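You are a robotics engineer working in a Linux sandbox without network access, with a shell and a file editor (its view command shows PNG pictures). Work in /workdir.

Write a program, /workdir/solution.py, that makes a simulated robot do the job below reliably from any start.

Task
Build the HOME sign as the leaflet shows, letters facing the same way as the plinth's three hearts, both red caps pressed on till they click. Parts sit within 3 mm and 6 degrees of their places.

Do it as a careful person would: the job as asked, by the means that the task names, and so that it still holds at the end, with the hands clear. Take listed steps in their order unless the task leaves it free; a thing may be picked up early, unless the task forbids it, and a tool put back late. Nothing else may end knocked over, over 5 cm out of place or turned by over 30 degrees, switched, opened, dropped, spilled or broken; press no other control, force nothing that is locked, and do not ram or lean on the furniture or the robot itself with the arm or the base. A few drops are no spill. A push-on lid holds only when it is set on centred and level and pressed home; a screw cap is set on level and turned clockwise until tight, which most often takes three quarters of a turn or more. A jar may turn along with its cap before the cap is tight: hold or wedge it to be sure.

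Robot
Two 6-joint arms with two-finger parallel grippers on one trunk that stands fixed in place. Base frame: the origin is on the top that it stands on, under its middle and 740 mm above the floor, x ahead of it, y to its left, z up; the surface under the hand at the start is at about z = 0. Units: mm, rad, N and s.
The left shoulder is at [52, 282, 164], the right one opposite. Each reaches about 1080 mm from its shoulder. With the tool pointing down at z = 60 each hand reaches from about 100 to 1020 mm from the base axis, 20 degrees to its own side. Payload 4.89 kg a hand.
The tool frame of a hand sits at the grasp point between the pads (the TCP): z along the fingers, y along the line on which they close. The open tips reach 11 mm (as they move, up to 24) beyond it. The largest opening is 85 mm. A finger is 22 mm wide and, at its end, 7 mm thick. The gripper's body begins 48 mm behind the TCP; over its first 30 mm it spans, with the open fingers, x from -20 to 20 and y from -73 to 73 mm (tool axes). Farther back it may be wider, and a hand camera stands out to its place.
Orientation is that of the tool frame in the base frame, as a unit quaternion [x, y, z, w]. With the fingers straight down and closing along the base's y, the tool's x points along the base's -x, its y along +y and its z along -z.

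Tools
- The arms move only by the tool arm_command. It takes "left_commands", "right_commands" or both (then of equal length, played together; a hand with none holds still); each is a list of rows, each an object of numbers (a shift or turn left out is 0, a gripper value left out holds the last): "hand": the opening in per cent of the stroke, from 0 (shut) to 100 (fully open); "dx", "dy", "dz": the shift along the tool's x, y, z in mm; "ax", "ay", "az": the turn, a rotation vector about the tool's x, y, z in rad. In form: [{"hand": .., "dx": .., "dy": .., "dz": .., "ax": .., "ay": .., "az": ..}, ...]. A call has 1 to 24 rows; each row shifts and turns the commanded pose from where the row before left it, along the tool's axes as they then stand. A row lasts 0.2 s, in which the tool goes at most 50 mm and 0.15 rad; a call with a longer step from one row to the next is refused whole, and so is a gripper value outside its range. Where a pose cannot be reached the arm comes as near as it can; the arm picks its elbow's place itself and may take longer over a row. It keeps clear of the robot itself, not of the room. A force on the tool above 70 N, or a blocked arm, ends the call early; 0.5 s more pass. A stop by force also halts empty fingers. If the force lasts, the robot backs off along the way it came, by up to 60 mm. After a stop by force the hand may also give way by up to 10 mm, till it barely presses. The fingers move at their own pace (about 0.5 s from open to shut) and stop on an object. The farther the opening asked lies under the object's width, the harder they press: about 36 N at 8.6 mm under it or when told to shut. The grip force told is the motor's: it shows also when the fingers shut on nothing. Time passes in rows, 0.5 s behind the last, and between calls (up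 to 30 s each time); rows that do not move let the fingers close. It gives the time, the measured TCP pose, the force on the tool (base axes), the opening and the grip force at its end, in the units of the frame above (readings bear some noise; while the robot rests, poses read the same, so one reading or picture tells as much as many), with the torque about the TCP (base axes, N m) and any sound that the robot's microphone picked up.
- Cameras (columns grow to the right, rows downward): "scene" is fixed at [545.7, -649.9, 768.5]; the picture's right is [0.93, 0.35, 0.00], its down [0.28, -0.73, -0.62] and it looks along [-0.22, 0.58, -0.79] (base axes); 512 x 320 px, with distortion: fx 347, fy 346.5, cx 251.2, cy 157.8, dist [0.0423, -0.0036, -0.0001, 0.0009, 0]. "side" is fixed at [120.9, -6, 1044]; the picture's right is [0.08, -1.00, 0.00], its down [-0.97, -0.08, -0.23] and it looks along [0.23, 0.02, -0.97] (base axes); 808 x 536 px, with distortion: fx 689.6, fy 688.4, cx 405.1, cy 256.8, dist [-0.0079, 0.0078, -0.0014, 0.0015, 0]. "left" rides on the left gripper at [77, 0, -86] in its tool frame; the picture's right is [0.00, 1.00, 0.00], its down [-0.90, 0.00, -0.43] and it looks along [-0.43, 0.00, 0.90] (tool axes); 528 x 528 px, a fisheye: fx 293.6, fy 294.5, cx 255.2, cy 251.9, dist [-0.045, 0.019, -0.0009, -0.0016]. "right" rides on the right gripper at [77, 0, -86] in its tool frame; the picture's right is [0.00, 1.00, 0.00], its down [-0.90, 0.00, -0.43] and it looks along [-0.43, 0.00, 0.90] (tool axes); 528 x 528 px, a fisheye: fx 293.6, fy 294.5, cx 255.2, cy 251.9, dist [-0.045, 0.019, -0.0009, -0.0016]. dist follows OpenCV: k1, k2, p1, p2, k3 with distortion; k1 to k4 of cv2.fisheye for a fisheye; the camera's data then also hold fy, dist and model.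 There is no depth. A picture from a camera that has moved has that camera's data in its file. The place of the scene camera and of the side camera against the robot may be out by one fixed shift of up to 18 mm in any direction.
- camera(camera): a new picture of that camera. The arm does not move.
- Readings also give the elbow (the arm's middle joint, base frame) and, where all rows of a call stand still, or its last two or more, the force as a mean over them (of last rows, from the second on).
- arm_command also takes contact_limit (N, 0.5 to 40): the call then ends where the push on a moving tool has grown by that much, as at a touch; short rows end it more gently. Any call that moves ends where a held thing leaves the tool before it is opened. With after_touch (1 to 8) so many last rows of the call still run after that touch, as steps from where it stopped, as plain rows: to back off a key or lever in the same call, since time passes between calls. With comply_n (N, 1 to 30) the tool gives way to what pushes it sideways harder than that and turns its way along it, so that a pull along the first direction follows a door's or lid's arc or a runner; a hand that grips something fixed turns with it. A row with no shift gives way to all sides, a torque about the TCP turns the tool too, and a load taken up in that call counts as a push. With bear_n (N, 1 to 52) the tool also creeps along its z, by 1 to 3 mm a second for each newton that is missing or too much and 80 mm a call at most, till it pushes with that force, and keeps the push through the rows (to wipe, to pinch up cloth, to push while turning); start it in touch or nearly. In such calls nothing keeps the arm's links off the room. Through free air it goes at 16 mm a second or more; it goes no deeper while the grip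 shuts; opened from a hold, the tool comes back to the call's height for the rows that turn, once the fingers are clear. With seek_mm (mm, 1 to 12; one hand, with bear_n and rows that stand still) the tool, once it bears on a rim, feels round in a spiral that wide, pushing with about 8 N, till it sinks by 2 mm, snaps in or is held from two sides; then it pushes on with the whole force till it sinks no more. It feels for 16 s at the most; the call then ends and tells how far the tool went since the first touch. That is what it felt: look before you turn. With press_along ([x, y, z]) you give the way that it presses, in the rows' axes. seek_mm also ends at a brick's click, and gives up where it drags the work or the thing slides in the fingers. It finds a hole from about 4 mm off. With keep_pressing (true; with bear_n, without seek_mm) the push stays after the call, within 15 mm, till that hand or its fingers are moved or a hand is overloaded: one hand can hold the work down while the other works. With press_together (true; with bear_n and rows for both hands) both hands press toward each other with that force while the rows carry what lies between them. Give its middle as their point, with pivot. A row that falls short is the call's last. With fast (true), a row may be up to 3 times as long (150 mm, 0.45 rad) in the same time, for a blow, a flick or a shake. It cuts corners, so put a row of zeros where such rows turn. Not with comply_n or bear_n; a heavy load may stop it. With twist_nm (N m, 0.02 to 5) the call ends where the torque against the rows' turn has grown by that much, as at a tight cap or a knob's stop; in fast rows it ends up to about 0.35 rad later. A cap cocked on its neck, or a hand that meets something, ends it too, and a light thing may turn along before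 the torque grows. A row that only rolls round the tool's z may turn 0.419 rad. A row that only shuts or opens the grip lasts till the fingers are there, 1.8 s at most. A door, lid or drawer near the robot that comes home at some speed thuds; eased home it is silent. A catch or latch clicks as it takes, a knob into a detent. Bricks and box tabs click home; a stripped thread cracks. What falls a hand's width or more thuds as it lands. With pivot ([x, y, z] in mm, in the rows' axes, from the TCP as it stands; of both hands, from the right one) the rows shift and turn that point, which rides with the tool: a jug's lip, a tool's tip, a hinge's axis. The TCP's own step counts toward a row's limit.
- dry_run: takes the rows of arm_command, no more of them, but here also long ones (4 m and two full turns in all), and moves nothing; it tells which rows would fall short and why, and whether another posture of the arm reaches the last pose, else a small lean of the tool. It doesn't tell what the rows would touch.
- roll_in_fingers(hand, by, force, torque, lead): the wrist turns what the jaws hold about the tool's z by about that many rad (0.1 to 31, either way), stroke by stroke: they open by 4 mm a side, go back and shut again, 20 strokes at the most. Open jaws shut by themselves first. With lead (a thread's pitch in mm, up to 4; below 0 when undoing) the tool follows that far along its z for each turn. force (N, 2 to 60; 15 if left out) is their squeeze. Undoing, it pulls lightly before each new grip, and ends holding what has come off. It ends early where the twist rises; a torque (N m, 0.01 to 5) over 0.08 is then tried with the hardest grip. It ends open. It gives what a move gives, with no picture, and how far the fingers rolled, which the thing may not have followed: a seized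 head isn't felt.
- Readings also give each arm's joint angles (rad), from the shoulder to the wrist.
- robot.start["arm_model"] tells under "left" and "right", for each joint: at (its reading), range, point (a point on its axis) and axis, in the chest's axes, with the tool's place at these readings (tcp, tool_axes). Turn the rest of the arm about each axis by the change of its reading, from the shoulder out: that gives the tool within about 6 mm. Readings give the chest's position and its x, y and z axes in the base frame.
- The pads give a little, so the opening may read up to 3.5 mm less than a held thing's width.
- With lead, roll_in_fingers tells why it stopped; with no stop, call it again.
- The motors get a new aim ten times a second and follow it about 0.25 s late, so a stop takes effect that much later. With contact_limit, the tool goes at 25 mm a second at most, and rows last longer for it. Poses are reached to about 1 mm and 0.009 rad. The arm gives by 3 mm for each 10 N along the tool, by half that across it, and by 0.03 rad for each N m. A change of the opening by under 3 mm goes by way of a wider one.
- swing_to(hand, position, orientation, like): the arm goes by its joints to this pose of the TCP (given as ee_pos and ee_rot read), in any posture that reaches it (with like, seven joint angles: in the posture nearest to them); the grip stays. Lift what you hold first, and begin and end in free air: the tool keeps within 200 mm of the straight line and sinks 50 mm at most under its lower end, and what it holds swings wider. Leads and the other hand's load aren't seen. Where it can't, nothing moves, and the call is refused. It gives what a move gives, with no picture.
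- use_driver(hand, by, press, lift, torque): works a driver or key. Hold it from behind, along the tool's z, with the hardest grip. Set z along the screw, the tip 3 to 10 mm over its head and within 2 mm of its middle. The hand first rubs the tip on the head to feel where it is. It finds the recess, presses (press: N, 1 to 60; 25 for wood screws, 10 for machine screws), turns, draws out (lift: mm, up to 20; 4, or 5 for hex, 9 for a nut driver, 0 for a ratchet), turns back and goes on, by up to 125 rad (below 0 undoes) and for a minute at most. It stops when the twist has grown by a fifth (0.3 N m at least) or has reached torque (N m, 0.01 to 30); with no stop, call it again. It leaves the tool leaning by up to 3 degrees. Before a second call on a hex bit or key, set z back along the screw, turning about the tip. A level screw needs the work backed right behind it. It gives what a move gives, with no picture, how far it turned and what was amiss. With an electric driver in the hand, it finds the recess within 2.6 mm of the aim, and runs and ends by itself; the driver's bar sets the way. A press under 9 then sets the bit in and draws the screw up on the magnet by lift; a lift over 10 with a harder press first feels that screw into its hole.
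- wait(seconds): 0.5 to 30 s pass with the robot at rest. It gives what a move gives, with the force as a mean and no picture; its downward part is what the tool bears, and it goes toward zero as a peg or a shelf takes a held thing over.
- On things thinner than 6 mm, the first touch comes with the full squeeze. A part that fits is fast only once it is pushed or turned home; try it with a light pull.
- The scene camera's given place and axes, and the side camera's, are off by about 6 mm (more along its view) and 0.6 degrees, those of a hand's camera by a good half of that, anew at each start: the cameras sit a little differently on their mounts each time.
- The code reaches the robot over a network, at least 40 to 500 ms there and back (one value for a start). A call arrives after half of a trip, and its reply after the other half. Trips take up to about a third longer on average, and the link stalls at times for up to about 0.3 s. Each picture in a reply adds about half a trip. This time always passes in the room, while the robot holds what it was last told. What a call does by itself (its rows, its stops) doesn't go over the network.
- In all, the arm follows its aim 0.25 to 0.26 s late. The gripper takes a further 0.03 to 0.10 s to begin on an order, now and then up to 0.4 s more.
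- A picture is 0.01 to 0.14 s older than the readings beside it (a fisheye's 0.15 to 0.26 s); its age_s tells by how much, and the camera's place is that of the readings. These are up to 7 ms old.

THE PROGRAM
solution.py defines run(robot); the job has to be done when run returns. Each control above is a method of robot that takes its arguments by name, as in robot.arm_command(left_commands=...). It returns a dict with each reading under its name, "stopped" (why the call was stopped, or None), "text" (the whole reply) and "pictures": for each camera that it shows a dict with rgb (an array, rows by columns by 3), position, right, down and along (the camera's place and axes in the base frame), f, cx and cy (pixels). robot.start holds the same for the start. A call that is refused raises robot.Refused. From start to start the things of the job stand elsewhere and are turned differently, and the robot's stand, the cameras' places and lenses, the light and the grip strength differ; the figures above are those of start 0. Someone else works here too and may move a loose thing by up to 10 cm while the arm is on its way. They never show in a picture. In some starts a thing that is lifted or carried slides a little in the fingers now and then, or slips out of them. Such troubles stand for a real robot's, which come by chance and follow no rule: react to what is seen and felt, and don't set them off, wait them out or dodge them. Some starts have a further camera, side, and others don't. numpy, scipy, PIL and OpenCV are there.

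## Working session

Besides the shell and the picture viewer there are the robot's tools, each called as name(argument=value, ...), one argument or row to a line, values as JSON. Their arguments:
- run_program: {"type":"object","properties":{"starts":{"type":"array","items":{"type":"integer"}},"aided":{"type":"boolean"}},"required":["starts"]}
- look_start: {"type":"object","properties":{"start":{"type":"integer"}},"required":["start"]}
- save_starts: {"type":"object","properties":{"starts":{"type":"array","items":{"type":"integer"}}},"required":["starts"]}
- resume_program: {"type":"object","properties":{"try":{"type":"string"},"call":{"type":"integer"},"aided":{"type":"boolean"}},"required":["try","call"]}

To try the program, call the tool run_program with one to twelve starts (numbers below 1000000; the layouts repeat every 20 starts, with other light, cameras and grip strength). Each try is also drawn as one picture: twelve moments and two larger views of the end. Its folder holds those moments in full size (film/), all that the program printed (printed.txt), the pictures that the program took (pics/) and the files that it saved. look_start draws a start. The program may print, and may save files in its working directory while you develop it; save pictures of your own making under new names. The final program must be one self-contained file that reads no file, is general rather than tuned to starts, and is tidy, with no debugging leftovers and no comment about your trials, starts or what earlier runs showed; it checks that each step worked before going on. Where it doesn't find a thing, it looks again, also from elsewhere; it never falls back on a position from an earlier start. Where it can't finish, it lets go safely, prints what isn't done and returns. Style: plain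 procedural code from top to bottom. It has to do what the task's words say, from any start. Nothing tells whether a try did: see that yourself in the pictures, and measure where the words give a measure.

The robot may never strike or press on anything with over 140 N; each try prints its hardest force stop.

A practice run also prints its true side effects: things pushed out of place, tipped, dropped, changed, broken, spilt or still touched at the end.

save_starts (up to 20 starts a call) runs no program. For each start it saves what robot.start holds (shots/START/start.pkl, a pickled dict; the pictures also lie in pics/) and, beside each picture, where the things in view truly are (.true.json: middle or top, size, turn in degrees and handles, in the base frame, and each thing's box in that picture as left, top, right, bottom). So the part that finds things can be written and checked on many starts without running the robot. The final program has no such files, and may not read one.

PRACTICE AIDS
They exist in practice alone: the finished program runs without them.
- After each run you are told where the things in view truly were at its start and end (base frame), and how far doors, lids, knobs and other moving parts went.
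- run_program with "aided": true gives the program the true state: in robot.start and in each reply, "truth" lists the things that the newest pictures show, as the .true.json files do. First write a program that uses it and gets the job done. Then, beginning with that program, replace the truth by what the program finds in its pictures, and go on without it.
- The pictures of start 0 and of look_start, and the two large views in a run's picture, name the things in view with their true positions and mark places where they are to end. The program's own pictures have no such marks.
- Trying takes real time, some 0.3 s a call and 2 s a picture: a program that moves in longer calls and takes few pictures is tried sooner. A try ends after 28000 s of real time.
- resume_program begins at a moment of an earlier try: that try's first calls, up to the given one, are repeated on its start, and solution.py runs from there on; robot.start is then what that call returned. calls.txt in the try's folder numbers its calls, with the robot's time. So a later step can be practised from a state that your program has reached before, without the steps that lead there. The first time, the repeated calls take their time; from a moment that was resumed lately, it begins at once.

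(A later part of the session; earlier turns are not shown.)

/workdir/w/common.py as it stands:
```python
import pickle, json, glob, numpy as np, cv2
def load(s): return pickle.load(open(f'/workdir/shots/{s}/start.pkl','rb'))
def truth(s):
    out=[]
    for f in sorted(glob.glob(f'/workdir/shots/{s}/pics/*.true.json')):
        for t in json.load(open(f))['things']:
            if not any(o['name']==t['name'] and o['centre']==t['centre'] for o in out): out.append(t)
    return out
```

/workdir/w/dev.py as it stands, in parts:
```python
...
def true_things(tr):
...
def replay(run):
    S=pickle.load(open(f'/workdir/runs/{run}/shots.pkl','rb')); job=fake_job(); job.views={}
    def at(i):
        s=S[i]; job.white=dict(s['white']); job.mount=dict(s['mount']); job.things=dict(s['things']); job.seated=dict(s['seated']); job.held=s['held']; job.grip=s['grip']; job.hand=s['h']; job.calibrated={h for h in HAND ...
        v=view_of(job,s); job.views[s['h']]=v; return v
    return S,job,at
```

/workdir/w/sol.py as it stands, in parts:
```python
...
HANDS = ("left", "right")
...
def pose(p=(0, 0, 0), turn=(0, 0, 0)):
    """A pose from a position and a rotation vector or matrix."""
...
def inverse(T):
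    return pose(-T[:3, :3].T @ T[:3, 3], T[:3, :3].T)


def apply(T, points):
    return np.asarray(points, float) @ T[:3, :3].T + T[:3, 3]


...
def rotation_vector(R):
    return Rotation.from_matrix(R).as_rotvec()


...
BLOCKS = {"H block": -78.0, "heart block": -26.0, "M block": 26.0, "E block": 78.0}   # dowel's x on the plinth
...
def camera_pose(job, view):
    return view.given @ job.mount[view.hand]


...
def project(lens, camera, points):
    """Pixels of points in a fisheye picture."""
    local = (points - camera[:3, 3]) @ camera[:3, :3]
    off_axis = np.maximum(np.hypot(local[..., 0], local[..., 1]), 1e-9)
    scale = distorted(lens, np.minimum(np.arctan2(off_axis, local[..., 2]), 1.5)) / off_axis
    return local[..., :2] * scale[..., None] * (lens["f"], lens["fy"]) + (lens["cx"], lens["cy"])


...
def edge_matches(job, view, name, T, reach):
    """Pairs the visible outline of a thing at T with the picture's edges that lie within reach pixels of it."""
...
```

```bash
cd /workdir; cat w/src/p7_run.py w/tracing.py w/drops.py w/build.py w/dev.py w/res.py w/ed.py
```

```text
# ---------------------------------------------------------------- the job

MOST_EFFORT = 28   # steps and troubles spent on one part before giving up


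def next_parts(job):
    """The parts of the leaflet's first unfinished step."""
    for step in (BLOCKS, ["rail"], CAPS):
        todo = [name for name in step if name not in job.seated or name in job.loose]
        if todo:
            return todo
    return []


def approach(job, name, up, most_lean, goals_for):
    """Brings a hand over a thing, with the best grip for which there is also a goal; returns that plan, or None."""
    around, refusals = obstacles(job, name), 0
    plans = (plan for plan in grip_options(job, name, job.things[name], up, most_lean) if leaves_room(job, plan, around))
    for plan in itertools.islice(plans, 300):
        goals = list(itertools.islice(goals_for(plan), 4))
        if not goals:
            continue
        use_hand(job, plan.hand)
        if first_reachable(job, plan.hand, goals, plan.grip) is not None:
            set_opening(job, plan.hand, plan.width + 2 * plan.gap)
            if try_going(job, plan.hand, plan.tool @ pose(-50 * Z), [plan.tool]):
                return plan
        refusals += 1
        if refusals > 25:
            break
    return None


def fetch(job, name):
    """Takes a part up for its seat or, where it lies too awkwardly for that, to put it down in a better way."""
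    study(job, name)
    T = job.things[name]
    if name in job.studied:
        for seat in free_seats(job, name):
            if sits(name, T, job.things["plinth"] @ seat):
                del job.things[name]
                job.seated[name] = seat
                return
        up = np.sign(T[2, 2]) * Z if name == "rail" else Z
        plan = approach(job, name, up, 0.6, lambda p: usable_seats(job, p.hand, name, p.grip, p.width, p.tool))
        if plan:
            return pick(job, name, plan, chances=4)
    for up in turns_to_make(name, T):
        spots = good_spots(job, name, T, up)
        plan = approach(job, name, up, MOST_LEAN, lambda p: usable_spots(job, p.hand, name, p.grip, p.width, spots))
        if plan:
            return pick(job, name, plan, chances=0)
    raise Trouble(f"no hand gets a grip on the {name}")


def deliver(job):
    """Seats the held part if it can be; otherwise puts it down, to take it anew."""
    hand, goal = job.hand, None
    if job.chances > 0:
        job.chances -= 1
        goals = usable_seats(job, hand, job.held, shifted(job.grip, GRIP_PLAY * Z), job.width, tool_pose(job, hand))
        goal = first_reachable(job, hand, goals, job.grip)
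    if goal is None:
        put_down(job)
    else:
        insert(job, goal)


def get_ready(job):
    """Makes sure of the cameras, the things on the table and the way the plinth faces."""
    if "leaflet" not in job.things:
        first_look(job)
    survey(job, ["plinth"])
    for hand in sorted(set(HANDS) - job.calibrated, key=lambda hand: hand != job.hand):
        views = calibrate(job, hand)
        for x, y, z, yaw in LOOKOUTS[:2]:
            if try_going(job, hand, pointing_down((x, y * SIDE[hand], z), yaw)):
                look(job, hand)
        if len(job.calibrated) == len(HANDS):
            survey(job, PARTS)
            study(job, "plinth", views)
    if "plinth" not in job.studied:
        study(job, "plinth")
    if "plinth" not in job.studied:
        raise Trouble("the plinth's hearts are not to be seen")


def advance(job, name):
    """Does the next thing that the sign needs, on the way to seating this part."""
    get_ready(job)
    if job.held:
        deliver(job)
    elif name in job.seated:
        press_cap(job, name)
    else:
        survey(job, [name])
        fetch(job, name)


def recover(job):
    """After a trouble: up into free air, with the part if it is still held, and a new look."""
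    hand = job.hand
    job.reading = job.robot.wait(seconds=1.5)
    if job.held and opening(job, hand) < job.width - 5:
        job.held = None
    if not job.held and tool_pose(job, hand)[2, 3] < 130 and opening(job, hand) > 5:
        set_opening(job, hand, opening(job, hand) + 4)
    shift(job, hand, max(0, 190 - tool_pose(job, hand)[2, 3]) * Z)
    if not job.held:
        set_opening(job, hand, 85)
    look(job, hand)


def lower_and_let_go(job):
    feel_toward(job, job.hand, -tool_pose(job, job.hand)[2, 3] * Z, 4)
    let_go(job)


def attempt(step, job, *arguments):
    """Runs a step and tells whether it went without trouble."""
    try:
        step(job, *arguments)
        return True
    except Trouble as trouble:
        print(trouble)
        return False


def run(robot):
    job = SimpleNamespace(robot=robot, reading=robot.start, arm=read_arm(robot.start), hand="right", clicked=False,
                          white={}, views={}, mount={hand: np.eye(4) for hand in HANDS}, calibrated=set(),
                          things={}, studied=set(), seated={}, loose=set(CAPS),
                          held=None, grip=None, width=None, up=None, chances=0)
    effort = dict.fromkeys(PARTS, 0)
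    while next_parts(job):
        name = job.held or min(next_parts(job), key=lambda part: effort[part] // (MOST_EFFORT // 2))
        if effort[name] >= MOST_EFFORT + 4 * bool(job.held):
            break
        effort[name] += 1
        if not attempt(advance, job, name):
            effort[name] += 1
            attempt(recover, job)
    for step in (put_down, lower_and_let_go):
        if job.held:
            attempt(step, job)
    attempt(go, job, job.hand, ready_pose(job.hand))
    undone = [name for name in PARTS if name not in job.seated or name in job.loose]
    print(f"not done: {', '.join(undone)} not in place" if undone else "the sign is built")


# ---- development tracing
import pickle, time, traceback, functools
np.set_printoptions(suppress=True, linewidth=250, precision=2)
_D = SimpleNamespace(log=None, depth=0, job=None, shots=[], truth={}, calls=0, t0=time.time())
_NAMES={'sign plinth':'plinth','black letter block':'H block','white letter block':'heart block','blue letter block':'M block','purple letter block':'E block','sign rail':'rail'}
def _log(*a):
    print('  '*_D.depth+' '.join(str(x) for x in a), file=_D.log, flush=True)
def _s(x):
    if isinstance(x,np.ndarray) and x.shape==(4,4):
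        return 'T(%.1f %.1f %.1f|y%.1f t%.1f)'%(*x[:3,3],np.degrees(np.arctan2(x[1,0],x[0,0])),np.degrees(np.arccos(min(1,abs(x[2,2])))))
    if isinstance(x,SimpleNamespace):
        if hasattr(x,'rgb'): return 'view%d'%x.n
        if hasattr(x,'gap'): return 'plan(%s %s w%.0f gap%d grip%s)'%(x.hand,_s(x.tool),x.width,x.gap,x.grip[:3,3])
        return '' if hasattr(x,'robot') else str({k:round(float(v),2) for k,v in vars(x).items()})
    if isinstance(x,(list,tuple)): return '['+','.join(_s(y) for y in x[:6])+']'
    if isinstance(x,(float,np.floating)): return '%.2f'%x
    return str(x)
def _wrap(name,after=None,quiet=False):
    f=globals()[name]
    @functools.wraps(f)
    def g(*a,**k):
        if a and hasattr(a[0],'robot'): _D.job=a[0]
        if not quiet: name=='survey' and not set(a[1])&set(missing(a[0])) or _log('>',name,*[_s(x) for x in a],k or '','@%d'%_D.calls)
        _D.depth+=1
        try: r=f(*a,**k)
        except Trouble as e:
            if not hasattr(e,'logged'): _log('!! TROUBLE',e); e.logged=1
            raise
        finally: _D.depth-=1
        if after: after(r,*a,**k)
        return r
    globals()[name]=g
def _err(name,T):
    c=[t for t in _D.truth.values() if _NAMES.get(t['name'])==name or ('cap' in name and 'cap' in t['name'])]
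    if not c: return ''
    t=min(c,key=lambda t:np.linalg.norm(T[:3,3]-t['centre']))
    return 'err %s yaw %.1f (true tilt %s)'%(T[:3,3]-t['centre']+(31*Z if name=='plinth' else 0),(np.degrees(np.arctan2(T[1,0],T[0,0]))-t['yaw']+180)%360-180,t['tilt'])
class _Robot:
    def __init__(s,r): s.r=r; s.start=r.start; s.Refused=r.Refused
    def __getattr__(s,n):
        def f(**k):
            r=getattr(s.r,n)(**k); _D.calls+=1
            for t in (r.get('truth') or []) if n=='camera' else []:
                _D.truth[t['name']+(str(sum(x['name']==t['name'] for x in r['truth'][:r['truth'].index(t)])) if 'cap' in t['name'] else '')]=t
            if n=='dry_run' and 'short' in r['text']: _log('   dry:',r['text'][:200].replace('\n',' '))
            if n=='arm_command':
                h='left' if 'left_commands' in k else 'right'; o={a:b for a,b in k.items() if 'commands' not in a and 'along' not in a}
                snd=[l for l in r['text'].split('\n') if not l.startswith(('left','right','chest','time','stopped in','truth','head pan')) and l.strip()]
                if o or r['stopped'] or snd or 'hand' in k[h+'_commands'][0]:
                    _log('   cmd',h,len(k[h+'_commands']),o,'stop:',(r['stopped'] or '').replace('the force on the tool changed by as much as was asked','TOUCH').split('; the comm')[0],'pos',np.array(r[h+'_ee_pos']),'F',np.array(r[h+'_contact_force']),'w',r[h+'_grip_width'],'t',r['time_s'],*snd)
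            return r
        return f
def _after_picture(v,job,hand):
    v.n=len(_D.shots); _D.shots.append(dict(h=hand,pic=v.lens,T=tool_pose(job,hand),w=opening(job,hand),things=dict(job.things),seated=dict(job.seated),held=job.held,grip=job.grip,mount=dict(job.mount),white=dict(job.white),truth=list(_D.truth.values())))
    _log(' picture',v.n,hand,_s(tool_pose(job,hand)))
_take_stock=take_stock
def take_stock(job,view):
    old=dict(job.things); _take_stock(job,view)
    for n in sorted(set(old)|set(job.things)):
        if n not in job.things: _log('  stock: LOST',n,_s(old[n]))
        elif n not in old or apart(old[n],job.things[n])[0]>6: _log('  stock:',n,'from '+_s(old[n]) if n in old else 'new',_s(job.things[n]),_err(n,job.things[n]))
_settle=settle
def settle(job,hand,target,*a):
    n=_D.calls; e0=tool_pose(job,hand)[:3,3]-target[:3,3]; _settle(job,hand,target,*a); T=tool_pose(job,hand)
    _log(' settle',*a,'calls',_D.calls-n,'from',e0,'to',T[:3,3]-target[:3,3],'mrad',1000*rotation_vector(T[:3,:3]@target[:3,:3].T))
for _n in ('first_look','survey','fetch','pick','put_down','insert','line_up','let_go','recover','park','check_seat','press_cap'):
    if _n in globals(): _wrap(_n)
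_wrap('picture',_after_picture,True)
_wrap('calibrate',lambda r,job,h:_log(' mount',job.mount[h][:3,3],1000*rotation_vector(job.mount[h][:3,:3]),[round(float(evidence(job,'plinth',job.things['plinth'],v).edges),2) for v in r]))
_wrap('study',lambda r,job,n,*a:_log(' studied',n,_s(job.things[n]),_err(n,job.things[n]),[round(float(evidence(job,n,job.things[n],v).edges),2) for v in r]))
_wrap('read_faces',lambda r,*a:_log(' faces',_s(r)),True)
_wrap('measure_grip',lambda r,job,v:_log(' grip',job.grip[:3,3],'tilt(y) %.1f'%np.degrees(np.arcsin(job.grip[0,2])),_s(evidence(job,job.held,places(job)[job.held],v)),'plinth',_s(job.things.get('plinth')),_s(evidence(job,'plinth',job.things['plinth'],v))),True)
_wrap('height_over',lambda r,*a:_log(' height over %.2f'%r),True)
_run=run
def run(robot):
    _D.log=open('log.txt','w')
    try: _run(_Robot(robot))
    except Exception:
        _log(traceback.format_exc()); raise
    finally:
        _log('END calls',_D.calls,'pictures',len(_D.shots),'real %.0f s'%(time.time()-_D.t0),'robot t',_D.job.reading['time_s']); pickle.dump(_D.shots,open('shots.pkl','wb'))


# ---- development only: lets parts fall on purpose, to practise picking them up again
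_dropped=set(); _pick=pick
def pick(job,name,plan,chances):
    _pick(job,name,plan,chances)
    if chances and name not in _dropped and name in DROP:
        _dropped.add(name); rng=np.random.default_rng(int(abs(plan.tool[0,3])*100)); T=tool_pose(job,job.hand)
        turn=rng.uniform(0.3,0.7)*rng.choice([-1,1])*(X if name=='rail' or rng.random()<0.4 else Y)
        try_going(job,job.hand,shifted(T,25*Z)@pose(turn=turn))
        set_opening(job,job.hand,85); job.held=None; _log('!! TEST DROP',name)
        raise Trouble('test drop')
import glob,sys
src=''.join(open(f).read() for f in sorted(glob.glob('/workdir/w/src/p*.py')))
if 'final' not in sys.argv: src+=open('/workdir/w/tracing.py').read()
for a in sys.argv[1:]:
    if a.startswith('drop='): src+='\nDROP=%s\n'%a[5:]+open('/workdir/w/drops.py').read()
    if a.startswith('extra='): src+='\n'+open('/workdir/w/'+a[6:]).read()
compile(src,'solution.py','exec')
open('/workdir/solution.py','w').write(src); print(len(src.split('\n')),'lines')
import sys, pickle, glob, time, re
import numpy as np, cv2
np.set_printoptions(suppress=True,linewidth=200,precision=2)
src=''.join(open(f).read() for f in sorted(glob.glob('/workdir/w/src/p*.py')))
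open('/workdir/w/sol.py','w').write(src)
from sol import *
from common import load, truth
CORNERS=np.array(list(itertools.product((-1,1),repeat=3)),float)
def fake_job():
    j=SimpleNamespace(white={},mount={h:np.eye(4) for h in HANDS},things={},seated={},held=None,studied=set(),calibrated=set(HANDS),hand=None,arm=read_arm(load(0)))
    return j
def view_of(job,s):
    T=s['T'] if 'T' in s else pose(*s['pose']); h=s['h']; w=s['w'] if 'w' in s else s['st'][h+'_grip_width']
    job.reading={h+'_ee_pos':T[:3,3],h+'_ee_rot':Rotation.from_matrix(T[:3,:3]).as_quat(),h+'_grip_width':w}
    return make_view(job,h,s['pic'])
NAMES={'sign plinth':'plinth','black letter block':'H block','white letter block':'heart block','blue letter block':'M block','purple letter block':'E block','sign rail':'rail','letter tray':'first tray','rail tray':'second tray','sign leaflet':'leaflet'}
def true_things(tr):
    out={}
    for t in tr:
        n=NAMES.get(t['name'])
        if t['name']=='red dowel cap':
            if any(np.allclose(out[c][:2,3],t['centre'][:2]) for c in CAPS if c in out): continue
            n=CAPS[CAPS[0] in out]
        if n is None: continue
        T=pose(t['centre'],np.radians(t['yaw'])*Z)
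        if n=='plinth': T[2,3]=19
        if n=='leaflet': T=pose((*t['centre'][:2],0),(np.radians(t['yaw'])+np.pi/2)*Z)@pose((-96.5,0,0))
        out[n]=T
    return out
def draw(job,v,things,k=2,im=None):
    im=cv2.resize(np.clip(v.rgb[...,::-1],0,255).astype(np.uint8),None,fx=k,fy=k,interpolation=cv2.INTER_CUBIC)
    cam=camera_pose(job,v)
    def dots(P,col):
        for u in project(v.lens,cam,P):
            if abs(u).max()<2000: cv2.circle(im,(int((u[0]*k+(k-1)/2)*16),int((u[1]*k+(k-1)/2)*16)),14,col,-1,cv2.LINE_AA,4)
    for n,T in things.items():
        if n=='boxes':
            for B,h in T:
                for a,b in itertools.combinations(CORNERS,2):
                    if (a!=b).sum()==1: dots(apply(B,h*(a+np.linspace(0,1,25)[:,None]*(b-a))),(255,255,0))
            continue
        if n=='leaflet':
            dots(apply(T,np.linspace(-210,210,60)[:,None]*Y),(0,255,255))
            for s in(-210,210): dots(apply(T@pose(turn=-LEAFLET_SLOPE*Y),np.linspace(0,LEAFLET_LENGTH,40)[:,None]*X+s*Y),(0,255,255))
            continue
        P=apply(T,outline(kind_of(n),apply(inverse(T),cam[:3,3]))[0]); ok=visible(job,v,P,n)
        dots(P[ok],(0,255,0)); dots(P[~ok],(255,0,255))
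    return im
def sheet(ims,cols,f='a.png'):
    h=max(i.shape[0] for i in ims); w=max(i.shape[1] for i in ims)
    ims=[np.pad(i,((0,h-i.shape[0]),(0,w-i.shape[1]),(0,0))) for i in ims]
    ims+=[ims[0]*0]*(-len(ims)%cols)
    cv2.imwrite('/workdir/w/'+f,np.vstack([np.hstack(ims[i:i+cols]) for i in range(0,len(ims),cols)]))
def replay(run):
    S=pickle.load(open(f'/workdir/runs/{run}/shots.pkl','rb')); job=fake_job(); job.views={}
    def at(i):
        s=S[i]; job.white=dict(s['white']); job.mount=dict(s['mount']); job.things=dict(s['things']); job.seated=dict(s['seated']); job.held=s['held']; job.grip=s['grip']; job.hand=s['h']; job.calibrated={h for h in HANDS if abs(job.mount[h]-np.eye(4)).max()>0}
        v=view_of(job,s); job.views[s['h']]=v; return v
    return S,job,at
import sys,glob,re
for d in sorted(glob.glob('/workdir/runs/%s_start*'%sys.argv[1])):
    L=open(d+'/log.txt').read().split('\n')
    print(d.split('/')[-1],[l for l in L if 'END' in l][-1:], 'seeks',sum('seek_mm' in l for l in L),'put_downs',sum('> put_down' in l for l in L),'dry',sum('dry:' in l for l in L),'snaps',sum('snap' in l for l in L))
    for i,l in enumerate(L):
        if ('TROUBLE' in l and 'test drop' not in l) or 'Error' in l or 'TEST DROP' in l: print('    %d:'%(i+1),l.strip()[:230])
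import re,glob
def P(n): return glob.glob('/workdir/w/src/p%d_*.py'%n)[0]
def sub(n,a,b):
    f=P(n) if isinstance(n,int) else n; s=open(f).read(); assert s.count(a)==1,(f,a,s.count(a))
    open(f,'w').write(s.replace(a,b))
def block(n,name,new):
    f=P(n); s=open(f).read()
    m=re.search(r'^def %s\(.*?(?=^\n\n|\Z)'%name,s,re.S|re.M); assert m,name
    open(f,'w').write(s[:m.start()]+(new.strip('\n')+'\n'+s[m.end():] if new else s[m.end()+2:]))
```

```bash
cd /workdir; ls runs | tail -30; grep -n "studied\|mount\|TROUBLE" runs/013_start50/log.txt | cut -c1-220 | head -80; grep -n "studied\|mount" runs/013_start4[1279]/log.txt | cut -c1-220
```

```text
002_start17
003_start0
004_start0
005_start0
006_start0
007_start23
007_start25
007_start31
007_start33
007_start36
007_start37
008_start40
009_start40
010_start40
011_start40
011_start41
012_start41
012_start42
012_start43
012_start44
012_start45
012_start46
013_start41
013_start42
013_start47
013_start48
013_start49
013_start50
12: mount [ 1.7  -0.2   1.61] [-1.41 -1.57  5.82] [0.9, 0.92, 0.91, 0.81]
32: mount [1.56 0.79 3.83] [-5.3   0.51 -8.4 ] [0.95, 0.92, 0.89, 0.76]
39: studied plinth T(213.6 -89.6 19.0|y50.4 t0.0) err [-0.37  0.39 -0.  ] yaw 0.4 (true tilt 0) [0.95, 0.92, 0.89, 0.76]
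45:   studied H block T(397.6 3.9 22.2|y-125.6 t0.3) err [-0.39 -0.05  0.21] yaw 0.4 (true tilt 0) [0.8, 0.96]
75:   studied heart block T(330.1 243.2 27.6|y-62.0 t0.2) err [0.15 0.16 0.64] yaw 1.0 (true tilt 0) [0.89, 0.75]
111:   studied M block T(433.8 -92.6 22.4|y-95.3 t0.1) err [-1.17  0.38  0.4 ] yaw -0.3 (true tilt 0) [0.83, 0.62, 0.9, 0.86]
133:   studied M block T(399.0 -79.4 22.1|y-96.0 t0.3) err [-0.98  0.56  0.1 ] yaw -1.0 (true tilt 0) [0.99, 0.97]
137:    !! TROUBLE the M block has moved
150:   studied M block T(398.8 -79.9 22.3|y-96.1 t0.1) err [-1.16  0.09  0.27] yaw -1.1 (true tilt 0) [0.61, 0.9, 0.92]
154:    !! TROUBLE the M block has moved
166:   studied M block T(399.0 -79.7 22.1|y-96.3 t0.1) err [-0.98  0.27  0.12] yaw -1.3 (true tilt 0) [0.77, 0.84, 0.88]
170:    !! TROUBLE the M block has moved
182:   studied M block T(398.9 -79.8 22.4|y-96.0 t0.2) err [-1.06  0.19  0.39] yaw -1.0 (true tilt 0) [0.65, 0.89, 0.96]
186:    !! TROUBLE the M block has moved
199:   studied M block T(398.8 -80.0 22.4|y-96.0 t0.2) err [-1.18  0.04  0.39] yaw -1.0 (true tilt 0) [0.96, 0.88]
203:    !! TROUBLE the M block has moved
215:   studied M block T(398.9 -79.8 22.2|y-96.0 t0.1) err [-1.15  0.23  0.23] yaw -1.0 (true tilt 0) [0.59, 0.91, 0.92]
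219:    !! TROUBLE the M block has moved
229:   studied E block T(221.6 126.0 27.2|y-177.8 t0.3) err [-0.44  1.04  0.18] yaw -0.8 (true tilt 0) [0.98, 0.79]
249:  !! TROUBLE the E block did not go down on its dowel
274:   studied M block T(398.8 -79.7 22.5|y-95.9 t0.2) err [-1.22  0.28  0.46] yaw -0.9 (true tilt 0) [0.96, 0.98]
278:    !! TROUBLE the M block has moved
288:   studied M block T(399.4 -79.2 22.3|y-95.8 t0.1) err [-0.56  0.8   0.25] yaw -0.8 (true tilt 0) [0.83, 0.93]
318:   studied rail T(331.5 -354.9 15.6|y28.2 t5.0) err [-1.55  1.1  -1.4 ] yaw 179.2 (true tilt 6) [0.93, 0.79]
322:    !! TROUBLE the rail has moved
331:   studied rail T(332.2 -355.5 18.6|y28.4 t6.9) err [-0.79  0.53  1.56] yaw 179.4 (true tilt 6) [0.94, 0.73]
335:    !! TROUBLE the rail has moved
344:   studied rail T(331.5 -354.7 15.7|y28.3 t7.1) err [-1.5   1.34 -1.35] yaw 179.3 (true tilt 6) [0.92, 0.74]
348:    !! TROUBLE the rail has moved
357:   studied rail T(332.0 -355.8 15.1|y28.3 t3.6) err [-0.98  0.2  -1.93] yaw 179.3 (true tilt 6) [0.82, 0.88]
361:    !! TROUBLE the rail has moved
370:   studied rail T(331.6 -355.5 17.5|y28.8 t6.5) err [-1.38  0.53  0.46] yaw 179.8 (true tilt 6) [0.79, 0.83]
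374:    !! TROUBLE the rail has moved
383:   studied rail T(332.2 -355.7 15.4|y28.4 t3.6) err [-0.83  0.29 -1.59] yaw 179.4 (true tilt 6) [0.88, 0.9]
387:    !! TROUBLE the rail has moved
396:   studied rail T(332.1 -355.2 17.9|y28.7 t7.5) err [-0.95  0.81  0.86] yaw 179.7 (true tilt 6) [0.81, 0.84]
400:    !! TROUBLE the rail has moved
409:   studied rail T(332.1 -355.6 19.0|y28.4 t6.7) err [-0.94  0.39  1.96] yaw 179.4 (true tilt 6) [0.92, 0.74]
413:    !! TROUBLE the rail has moved
422:   studied rail T(331.5 -354.7 16.1|y28.4 t6.5) err [-1.5   1.26 -0.9 ] yaw 179.4 (true tilt 6) [0.91, 0.75]
426:    !! TROUBLE the rail has moved
435:   studied rail T(332.2 -355.5 19.0|y28.4 t7.5) err [-0.76  0.49  2.05] yaw 179.4 (true tilt 6) [0.96, 0.73]
439:    !! TROUBLE the rail has moved
448:   studied rail T(331.7 -355.3 17.7|y28.7 t7.8) err [-1.26  0.67  0.67] yaw 179.7 (true tilt 6) [0.83, 0.83]
452:    !! TROUBLE the rail has moved
461:   studied rail T(332.3 -355.6 15.7|y28.4 t3.7) err [-0.74  0.36 -1.31] yaw 179.4 (true tilt 6) [0.88, 0.89]
465:    !! TROUBLE the rail has moved
474:   studied rail T(331.5 -354.8 16.2|y28.4 t5.7) err [-1.52  1.15 -0.75] yaw 179.4 (true tilt 6) [0.92, 0.77]
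478:    !! TROUBLE the rail has moved
487:   studied rail T(332.2 -355.7 15.8|y28.4 t3.8) err [-0.8   0.33 -1.25] yaw 179.4 (true tilt 6) [0.88, 0.89]
491:    !! TROUBLE the rail has moved
runs/013_start41/log.txt:12: mount [ 0.57  2.03 -3.23] [-1.77 -0.49 -2.74] [0.85, 0.78, 0.9, 0.78]
runs/013_start41/log.txt:31: mount [-3.84 -0.13  2.16] [-1.97  0.34  0.51] [0.83, 0.89, 0.89, 0.84]
runs/013_start41/log.txt:36: studied plinth T(314.9 -104.7 19.0|y-89.7 t0.0) err [-0.08  0.3   0.  ] yaw 0.3 (true tilt 0) [0.83, 0.89, 0.89, 0.84]
runs/013_start41/log.txt:44:   studied H block T(452.9 -52.7 22.2|y18.7 t0.4) err [-0.06  0.27  0.23] yaw 0.7 (true tilt 0) [0.89, 0.74]
runs/013_start41/log.txt:76:   studied heart block T(357.9 102.4 27.3|y-160.6 t0.4) err [-0.09  0.45  0.27] yaw 0.4 (true tilt 0) [0.81, 0.76, 0.82]
runs/013_start41/log.txt:106:   studied M block T(216.5 -28.0 22.2|y-81.0 t0.2) err [ 0.47 -0.02  0.24] yaw -0.0 (true tilt 0) [0.88, 0.84]
runs/013_start41/log.txt:136:   studied E block T(229.9 271.7 27.1|y112.6 t0.4) err [-0.1   0.68  0.1 ] yaw 0.6 (true tilt 0) [0.89, 0.98]
runs/013_start41/log.txt:165:   studied rail T(404.3 -395.3 20.2|y96.7 t0.3) err [-0.73  0.7   1.21] yaw 0.7 (true tilt 0) [0.92, 0.85]
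runs/013_start41/log.txt:211:   studied first cap T(234.4 -331.5 15.2|y50.0 t0.0) err [0.44 0.53 0.24] yaw 124.0 (true tilt 0) [0.98, 0.92]
runs/013_start41/log.txt:260:   studied second cap T(252.2 -422.2 15.3|y46.5 t0.1) err [0.24 0.76 0.29] yaw -93.5 (true tilt 0) [0.98, 0.97]
runs/013_start42/log.txt:19: mount [ 4.39  2.51 -6.59] [-0.42  2.96 -1.45] [0.91, 0.95, 0.94, 0.84]
runs/013_start42/log.txt:35: mount [ 0.06 -1.23 -0.33] [-3.67  4.51  6.52] [0.88, 0.92, 0.9, 0.83]
runs/013_start42/log.txt:40: studied plinth T(312.3 -212.0 19.0|y-90.7 t0.0) err [ 0.29 -0.03 -0.  ] yaw 0.3 (true tilt 0) [0.88, 0.92, 0.9, 0.83]
runs/013_start42/log.txt:47:   studied H block T(402.8 -153.1 22.1|y-92.4 t0.3) err [-0.18 -1.14  0.06] yaw -0.4 (true tilt 0) [0.97, 0.84]
runs/013_start42/log.txt:77:   studied heart block T(324.5 39.2 27.2|y118.8 t0.1) err [-0.49 -0.8   0.21] yaw 0.8 (true tilt 0) [0.88, 0.94]
runs/013_start42/log.txt:111:   studied M block T(469.1 -100.4 22.1|y102.0 t0.3) err [ 0.05 -0.38  0.11] yaw -0.0 (true tilt 0) [0.9, 0.99, 0.91, 0.99]
runs/013_start42/log.txt:135:   studied M block T(440.6 -119.5 22.4|y102.1 t0.3) err [ 0.64 -0.49  0.36] yaw 0.1 (true tilt 0) [0.95, 0.98, 0.97]
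runs/013_start42/log.txt:166:   studied E block T(325.6 171.4 27.1|y-52.5 t0.3) err [-0.41 -0.63  0.07] yaw 0.5 (true tilt 0) [0.86, 0.9]
runs/013_start42/log.txt:196:   studied rail T(367.5 -565.0 15.5|y132.1 t2.3) err [-0.52 -1.01  0.54] yaw -179.9 (true tilt 3) [0.99, 0.99]
runs/013_start42/log.txt:226:   studied first cap T(188.6 -174.2 10.5|y-175.1 t0.0) err [-0.44 -0.25  0.52] yaw 148.9 (true tilt 0) [0.99, 0.99]
runs/013_start42/log.txt:255:   studied second cap T(401.1 -267.4 10.4|y16.4 t0.0) err [ 0.1  -0.4   0.38] yaw 143.4 (true tilt 0) [1.0, 1.0]
runs/013_start47/log.txt:10: mount [ 0.77 -0.72 -3.64] [-5.53  4.34 -1.69] [0.96, 0.78, 0.93, 0.93]
runs/013_start47/log.txt:33: mount [-0.95  3.45 -6.96] [-2.53  4.69  5.57] [0.89, 0.94, 0.88, 0.82]
runs/013_start47/log.txt:38: studied plinth T(368.6 -110.4 19.0|y168.0 t0.0) err [ 0.59 -0.41 -0.  ] yaw -180.0 (true tilt 0) [0.89, 0.94, 0.88, 0.82]
runs/013_start47/log.txt:48: studied plinth T(368.6 -110.0 18.9|y-11.5 t0.0) err [ 0.61  0.05 -0.09] yaw 0.5 (true tilt 0) [0.94, 0.78, 0.87]
runs/013_start47/log.txt:54:   studied H block T(319.0 146.8 26.9|y155.4 t0.4) err [ 0.96 -0.22 -0.13] yaw 0.4 (true tilt 0) [0.88, 0.85]
runs/013_start47/log.txt:87:   studied heart block T(352.5 315.9 27.5|y138.2 t0.1) err [ 0.54 -0.13  0.54] yaw -0.8 (true tilt 0) [0.82, 0.86, 0.86]
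runs/013_start47/log.txt:117:   studied M block T(255.6 5.1 22.5|y-49.6 t0.2) err [0.62 0.12 0.51] yaw -0.6 (true tilt 0) [0.91, 0.88]
runs/013_start47/log.txt:154:   studied E block T(258.1 294.6 26.8|y40.8 t0.4) err [ 1.07  0.58 -0.16] yaw -0.2 (true tilt 0) [0.9, 0.82, 0.85]
runs/013_start47/log.txt:186:   studied rail T(315.4 -456.3 16.4|y14.8 t5.5) err [0.41 0.65 0.39] yaw -0.2 (true tilt 8) [0.66, 0.95]
runs/013_start47/log.txt:217:   studied first cap T(208.8 -355.5 15.0|y-157.5 t0.0) err [ 0.82 -0.53 -0.05] yaw -27.5 (true tilt 0) [0.99, 0.97]
runs/013_start47/log.txt:244:   studied second cap T(231.0 -310.1 15.5|y-100.7 t0.0) err [ 0.97 -0.08  0.55] yaw -12.7 (true tilt 0) [0.95, 0.85]
runs/013_start49/log.txt:13: mount [ 0.62 -1.27 -3.67] [-3.45  9.74  8.05] [0.94, 0.67, 0.95, 0.89]
runs/013_start49/log.txt:30: mount [ 1.32 -3.6   1.71] [ 1.18 -0.13 -4.8 ] [0.92, 0.8, 0.91, 0.86]
runs/013_start49/log.txt:35: studied plinth T(190.4 -181.3 19.0|y163.0 t0.0) err [-0.64  0.66 -0.01] yaw -0.0 (true tilt 0) [0.92, 0.8, 0.91, 0.86]
runs/013_start49/log.txt:42:   studied H block T(169.2 177.9 26.9|y43.5 t0.1) err [-0.75 -0.14 -0.09] yaw -0.5 (true tilt 0) [0.76, 0.88]
runs/013_start49/log.txt:74:   studied heart block T(396.3 -21.4 22.1|y-93.3 t0.3) err [-0.67 -0.35  0.15] yaw -0.3 (true tilt 0) [0.83, 0.81, 0.87]
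runs/013_start49/log.txt:106:   studied M block T(359.3 140.9 27.0|y88.0 t0.6) err [-0.66 -0.08  0.02] yaw -1.0 (true tilt 0) [0.8, 0.94, 0.77]
runs/013_start49/log.txt:136:   studied E block T(265.7 285.2 27.0|y-129.1 t0.1) err [-1.35  0.17 -0.04] yaw -0.1 (true tilt 0) [0.89, 0.92]
runs/013_start49/log.txt:165:   studied rail T(337.2 -485.8 19.7|y74.6 t0.2) err [-1.8   0.2   0.73] yaw 179.6 (true tilt 0) [0.9, 0.68]
runs/013_start49/log.txt:194:   studied first cap T(260.8 -36.7 10.1|y-109.5 t0.0) err [-0.15 -0.72  0.15] yaw -140.5 (true tilt 0) [0.92, 0.89]
runs/013_start49/log.txt:222:   studied second cap T(419.3 -250.9 10.2|y-172.2 t0.0) err [-0.68 -0.86  0.21] yaw -11.2 (true tilt 0) [0.99, 0.95]
```

```bash
cd /workdir/w; cat > t8.py <<'EOF'
from dev import *
S,job,at=replay(sys.argv[1])
steps=np.diag([0.01]*3+[1e-4]*3)
for i in range(len(S)):
    if i>int(sys.argv[2]): break
    v=at(i); s=S[i]
    if s['held'] or not job.calibrated: continue
    tr=true_things(s['truth']); tr={n:T for n,T in tr.items() if n in BLOCKS or n=='plinth'}
    job.things=dict(tr); job.seated={}
    M=job.mount[v.hand].copy()
    for reach in (6,4,3,2,2):
        sl,of,st=[],[],[]; used=[]
        job.mount[v.hand]=M; cam=camera_pose(job,v)
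        for n,T in tr.items():
            m=edge_matches(job,v,n,T,reach)
            if m.seen.mean()<0.5: continue
            used.append(n[0])
            mv=[project(v.lens,cam@pose(e[:3],e[3:]),apply(T,m.points))-m.pixels for e in steps]
            sl.append((np.array(mv)*m.normal).sum(2).T/steps.diagonal()); of.append(m.offset); st.append(m.strength)
        if not sl: break
        sl,of,st=np.vstack(sl),np.concatenate(of),np.concatenate(st)
        ch=np.zeros(6)
        for _ in range(5):
            w=st/(1+((of-sl@ch)/(0.12*reach**1.5))**2)
            H=(sl.T*w)@sl+np.diag([1e-3]*3+[100]*3)
            ch=np.linalg.solve(H,(sl.T*w)@of)
        M=M@pose(ch[:3],ch[3:])
    if len(used)>=3:
        sd=np.sqrt(np.diag(np.linalg.inv(H)))*0.3
        D=v.given@M@inverse(v.given@S[-1]['mount'][v.hand])
        print(i,v.hand,''.join(used),'mount',M[:3,3],1000*rotation_vector(M[:3,:3]),'| base shift',(v.given@M)[:3,3]-(v.given@S[-1]['mount'][v.hand])[:3,3],'rot',1000*rotation_vector(D[:3,:3]),'at',v.given[:3,3].round(),'yaw %.0f'%np.degrees(np.arctan2(-s['T'][0,1],s['T'][1,1])))
print({h:(S[-1]['mount'][h][:3,3],1000*rotation_vector(S[-1]['mount'][h][:3,:3])) for h in HANDS})
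EOF
python3 t8.py 013_start50 70
```

```text
6 right pHhME mount [ 1.33 -1.42  0.9 ] [-8.69 -3.31 -3.69] | base shift [-1.4  -0.37  0.12] rot [-5.71 -7.28  7.81] at [ 267. -150.  388.] yaw -0
7 right pHM mount [0.35 1.1  0.75] [-1.31 -3.71 -2.87] | base shift [ 0.81 -1.36  1.33] rot [-5.67  0.1   6.92] at [ 293. -398.  366.] yaw -0
9 left pHME mount [2.64 0.24 4.1 ] [-9.11 -1.14 -3.03] | base shift [ 1.14 -0.05 -0.48] rot [-3.87  0.68 -5.53] at [264.  41. 225.] yaw -112
10 left pHME mount [2.45 0.68 2.76] [-2.59 -0.56 -3.25] | base shift [-0.24 -1.03  0.92] rot [-2.79 -1.03 -5.12] at [ 346. -219.  288.] yaw 135
11 left pHME mount [2.45 0.43 3.91] [-6.03  0.04 -2.59] | base shift [ 0.61 -0.72 -0.22] rot [-2.23 -0.13 -5.44] at [351. -35. 224.] yaw -158
12 left pHhME mount [2.96 0.79 3.76] [-7.55 -6.26 -4.66] | base shift [-0.03  1.4   0.07] rot [-4.49 -2.27 -6.29] at [267. 150. 387.] yaw -0
13 left HhE mount [3.24 3.2  2.54] [-1.87 -2.51 -5.96] | base shift [1.6  1.68 2.21] rot [-1.69  3.44 -3.5 ] at [291. 398. 367.] yaw 0
14 left HME mount [ 3.02 -0.67  4.42] [-14.25  -6.77  -5.09] | base shift [-1.06  1.47 -1.16] rot [-5.1  -8.96 -6.14] at [283.   7. 163.] yaw -0
25 left phM mount [2.94 1.42 4.07] [-2.25 -3.19 -3.31] | base shift [ 0.63 -1.4   0.06] rot [ 3.03 -1.11 -6.21] at [247. -50. 205.] yaw -130
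32 right pHhM mount [ 0.07 -0.67  1.62] [-1.67 -0.4  -4.47] | base shift [ 1.59 -0.55 -0.21] rot [-0.05 -3.41  9.78] at [ 392. -155.  277.] yaw 85
36 right pHhME mount [ 0.47 -0.44  1.13] [-5.12  5.12 -2.11] | base shift [-1.19  0.54  0.32] rot [-4.01 -2.2  10.02] at [406.  -2. 276.] yaw -96
41 right pHhME mount [ 0.71 -0.45  1.8 ] [-5.09  3.33 -2.18] | base shift [-0.97  0.24 -0.28] rot [-3.78 -0.61  9.32] at [406.  -2. 276.] yaw -96
46 right pHhME mount [ 0.6  -0.7   1.58] [-4.93  4.04 -2.63] | base shift [-1.04  0.58 -0.19] rot [-3.67 -1.01 10.03] at [406.  -4. 277.] yaw -96
51 right pHhME mount [ 0.53 -0.48  1.44] [-4.8   4.39 -2.24] | base shift [-1.13  0.44  0.03] rot [-3.6  -1.54  9.83] at [406.  -3. 276.] yaw -96
57 right pHhME mount [ 0.71 -0.49  1.71] [-4.53  3.78 -2.19] | base shift [-0.97  0.31 -0.22] rot [-3.27 -1.07  9.52] at [406.  -2. 277.] yaw -96
62 right pHhME mount [ 0.86 -0.42  1.62] [-4.49  3.21 -2.47] | base shift [-0.82  0.28 -0.11] rot [-3.15 -0.44  9.53] at [407.  -5. 276.] yaw -96
{'left': (array([1.56, 0.79, 3.83]), array([-5.3 ,  0.51, -8.4 ])), 'right': (array([ 1.7 , -0.2 ,  1.61]), array([-1.41, -1.57,  5.82]))}
```

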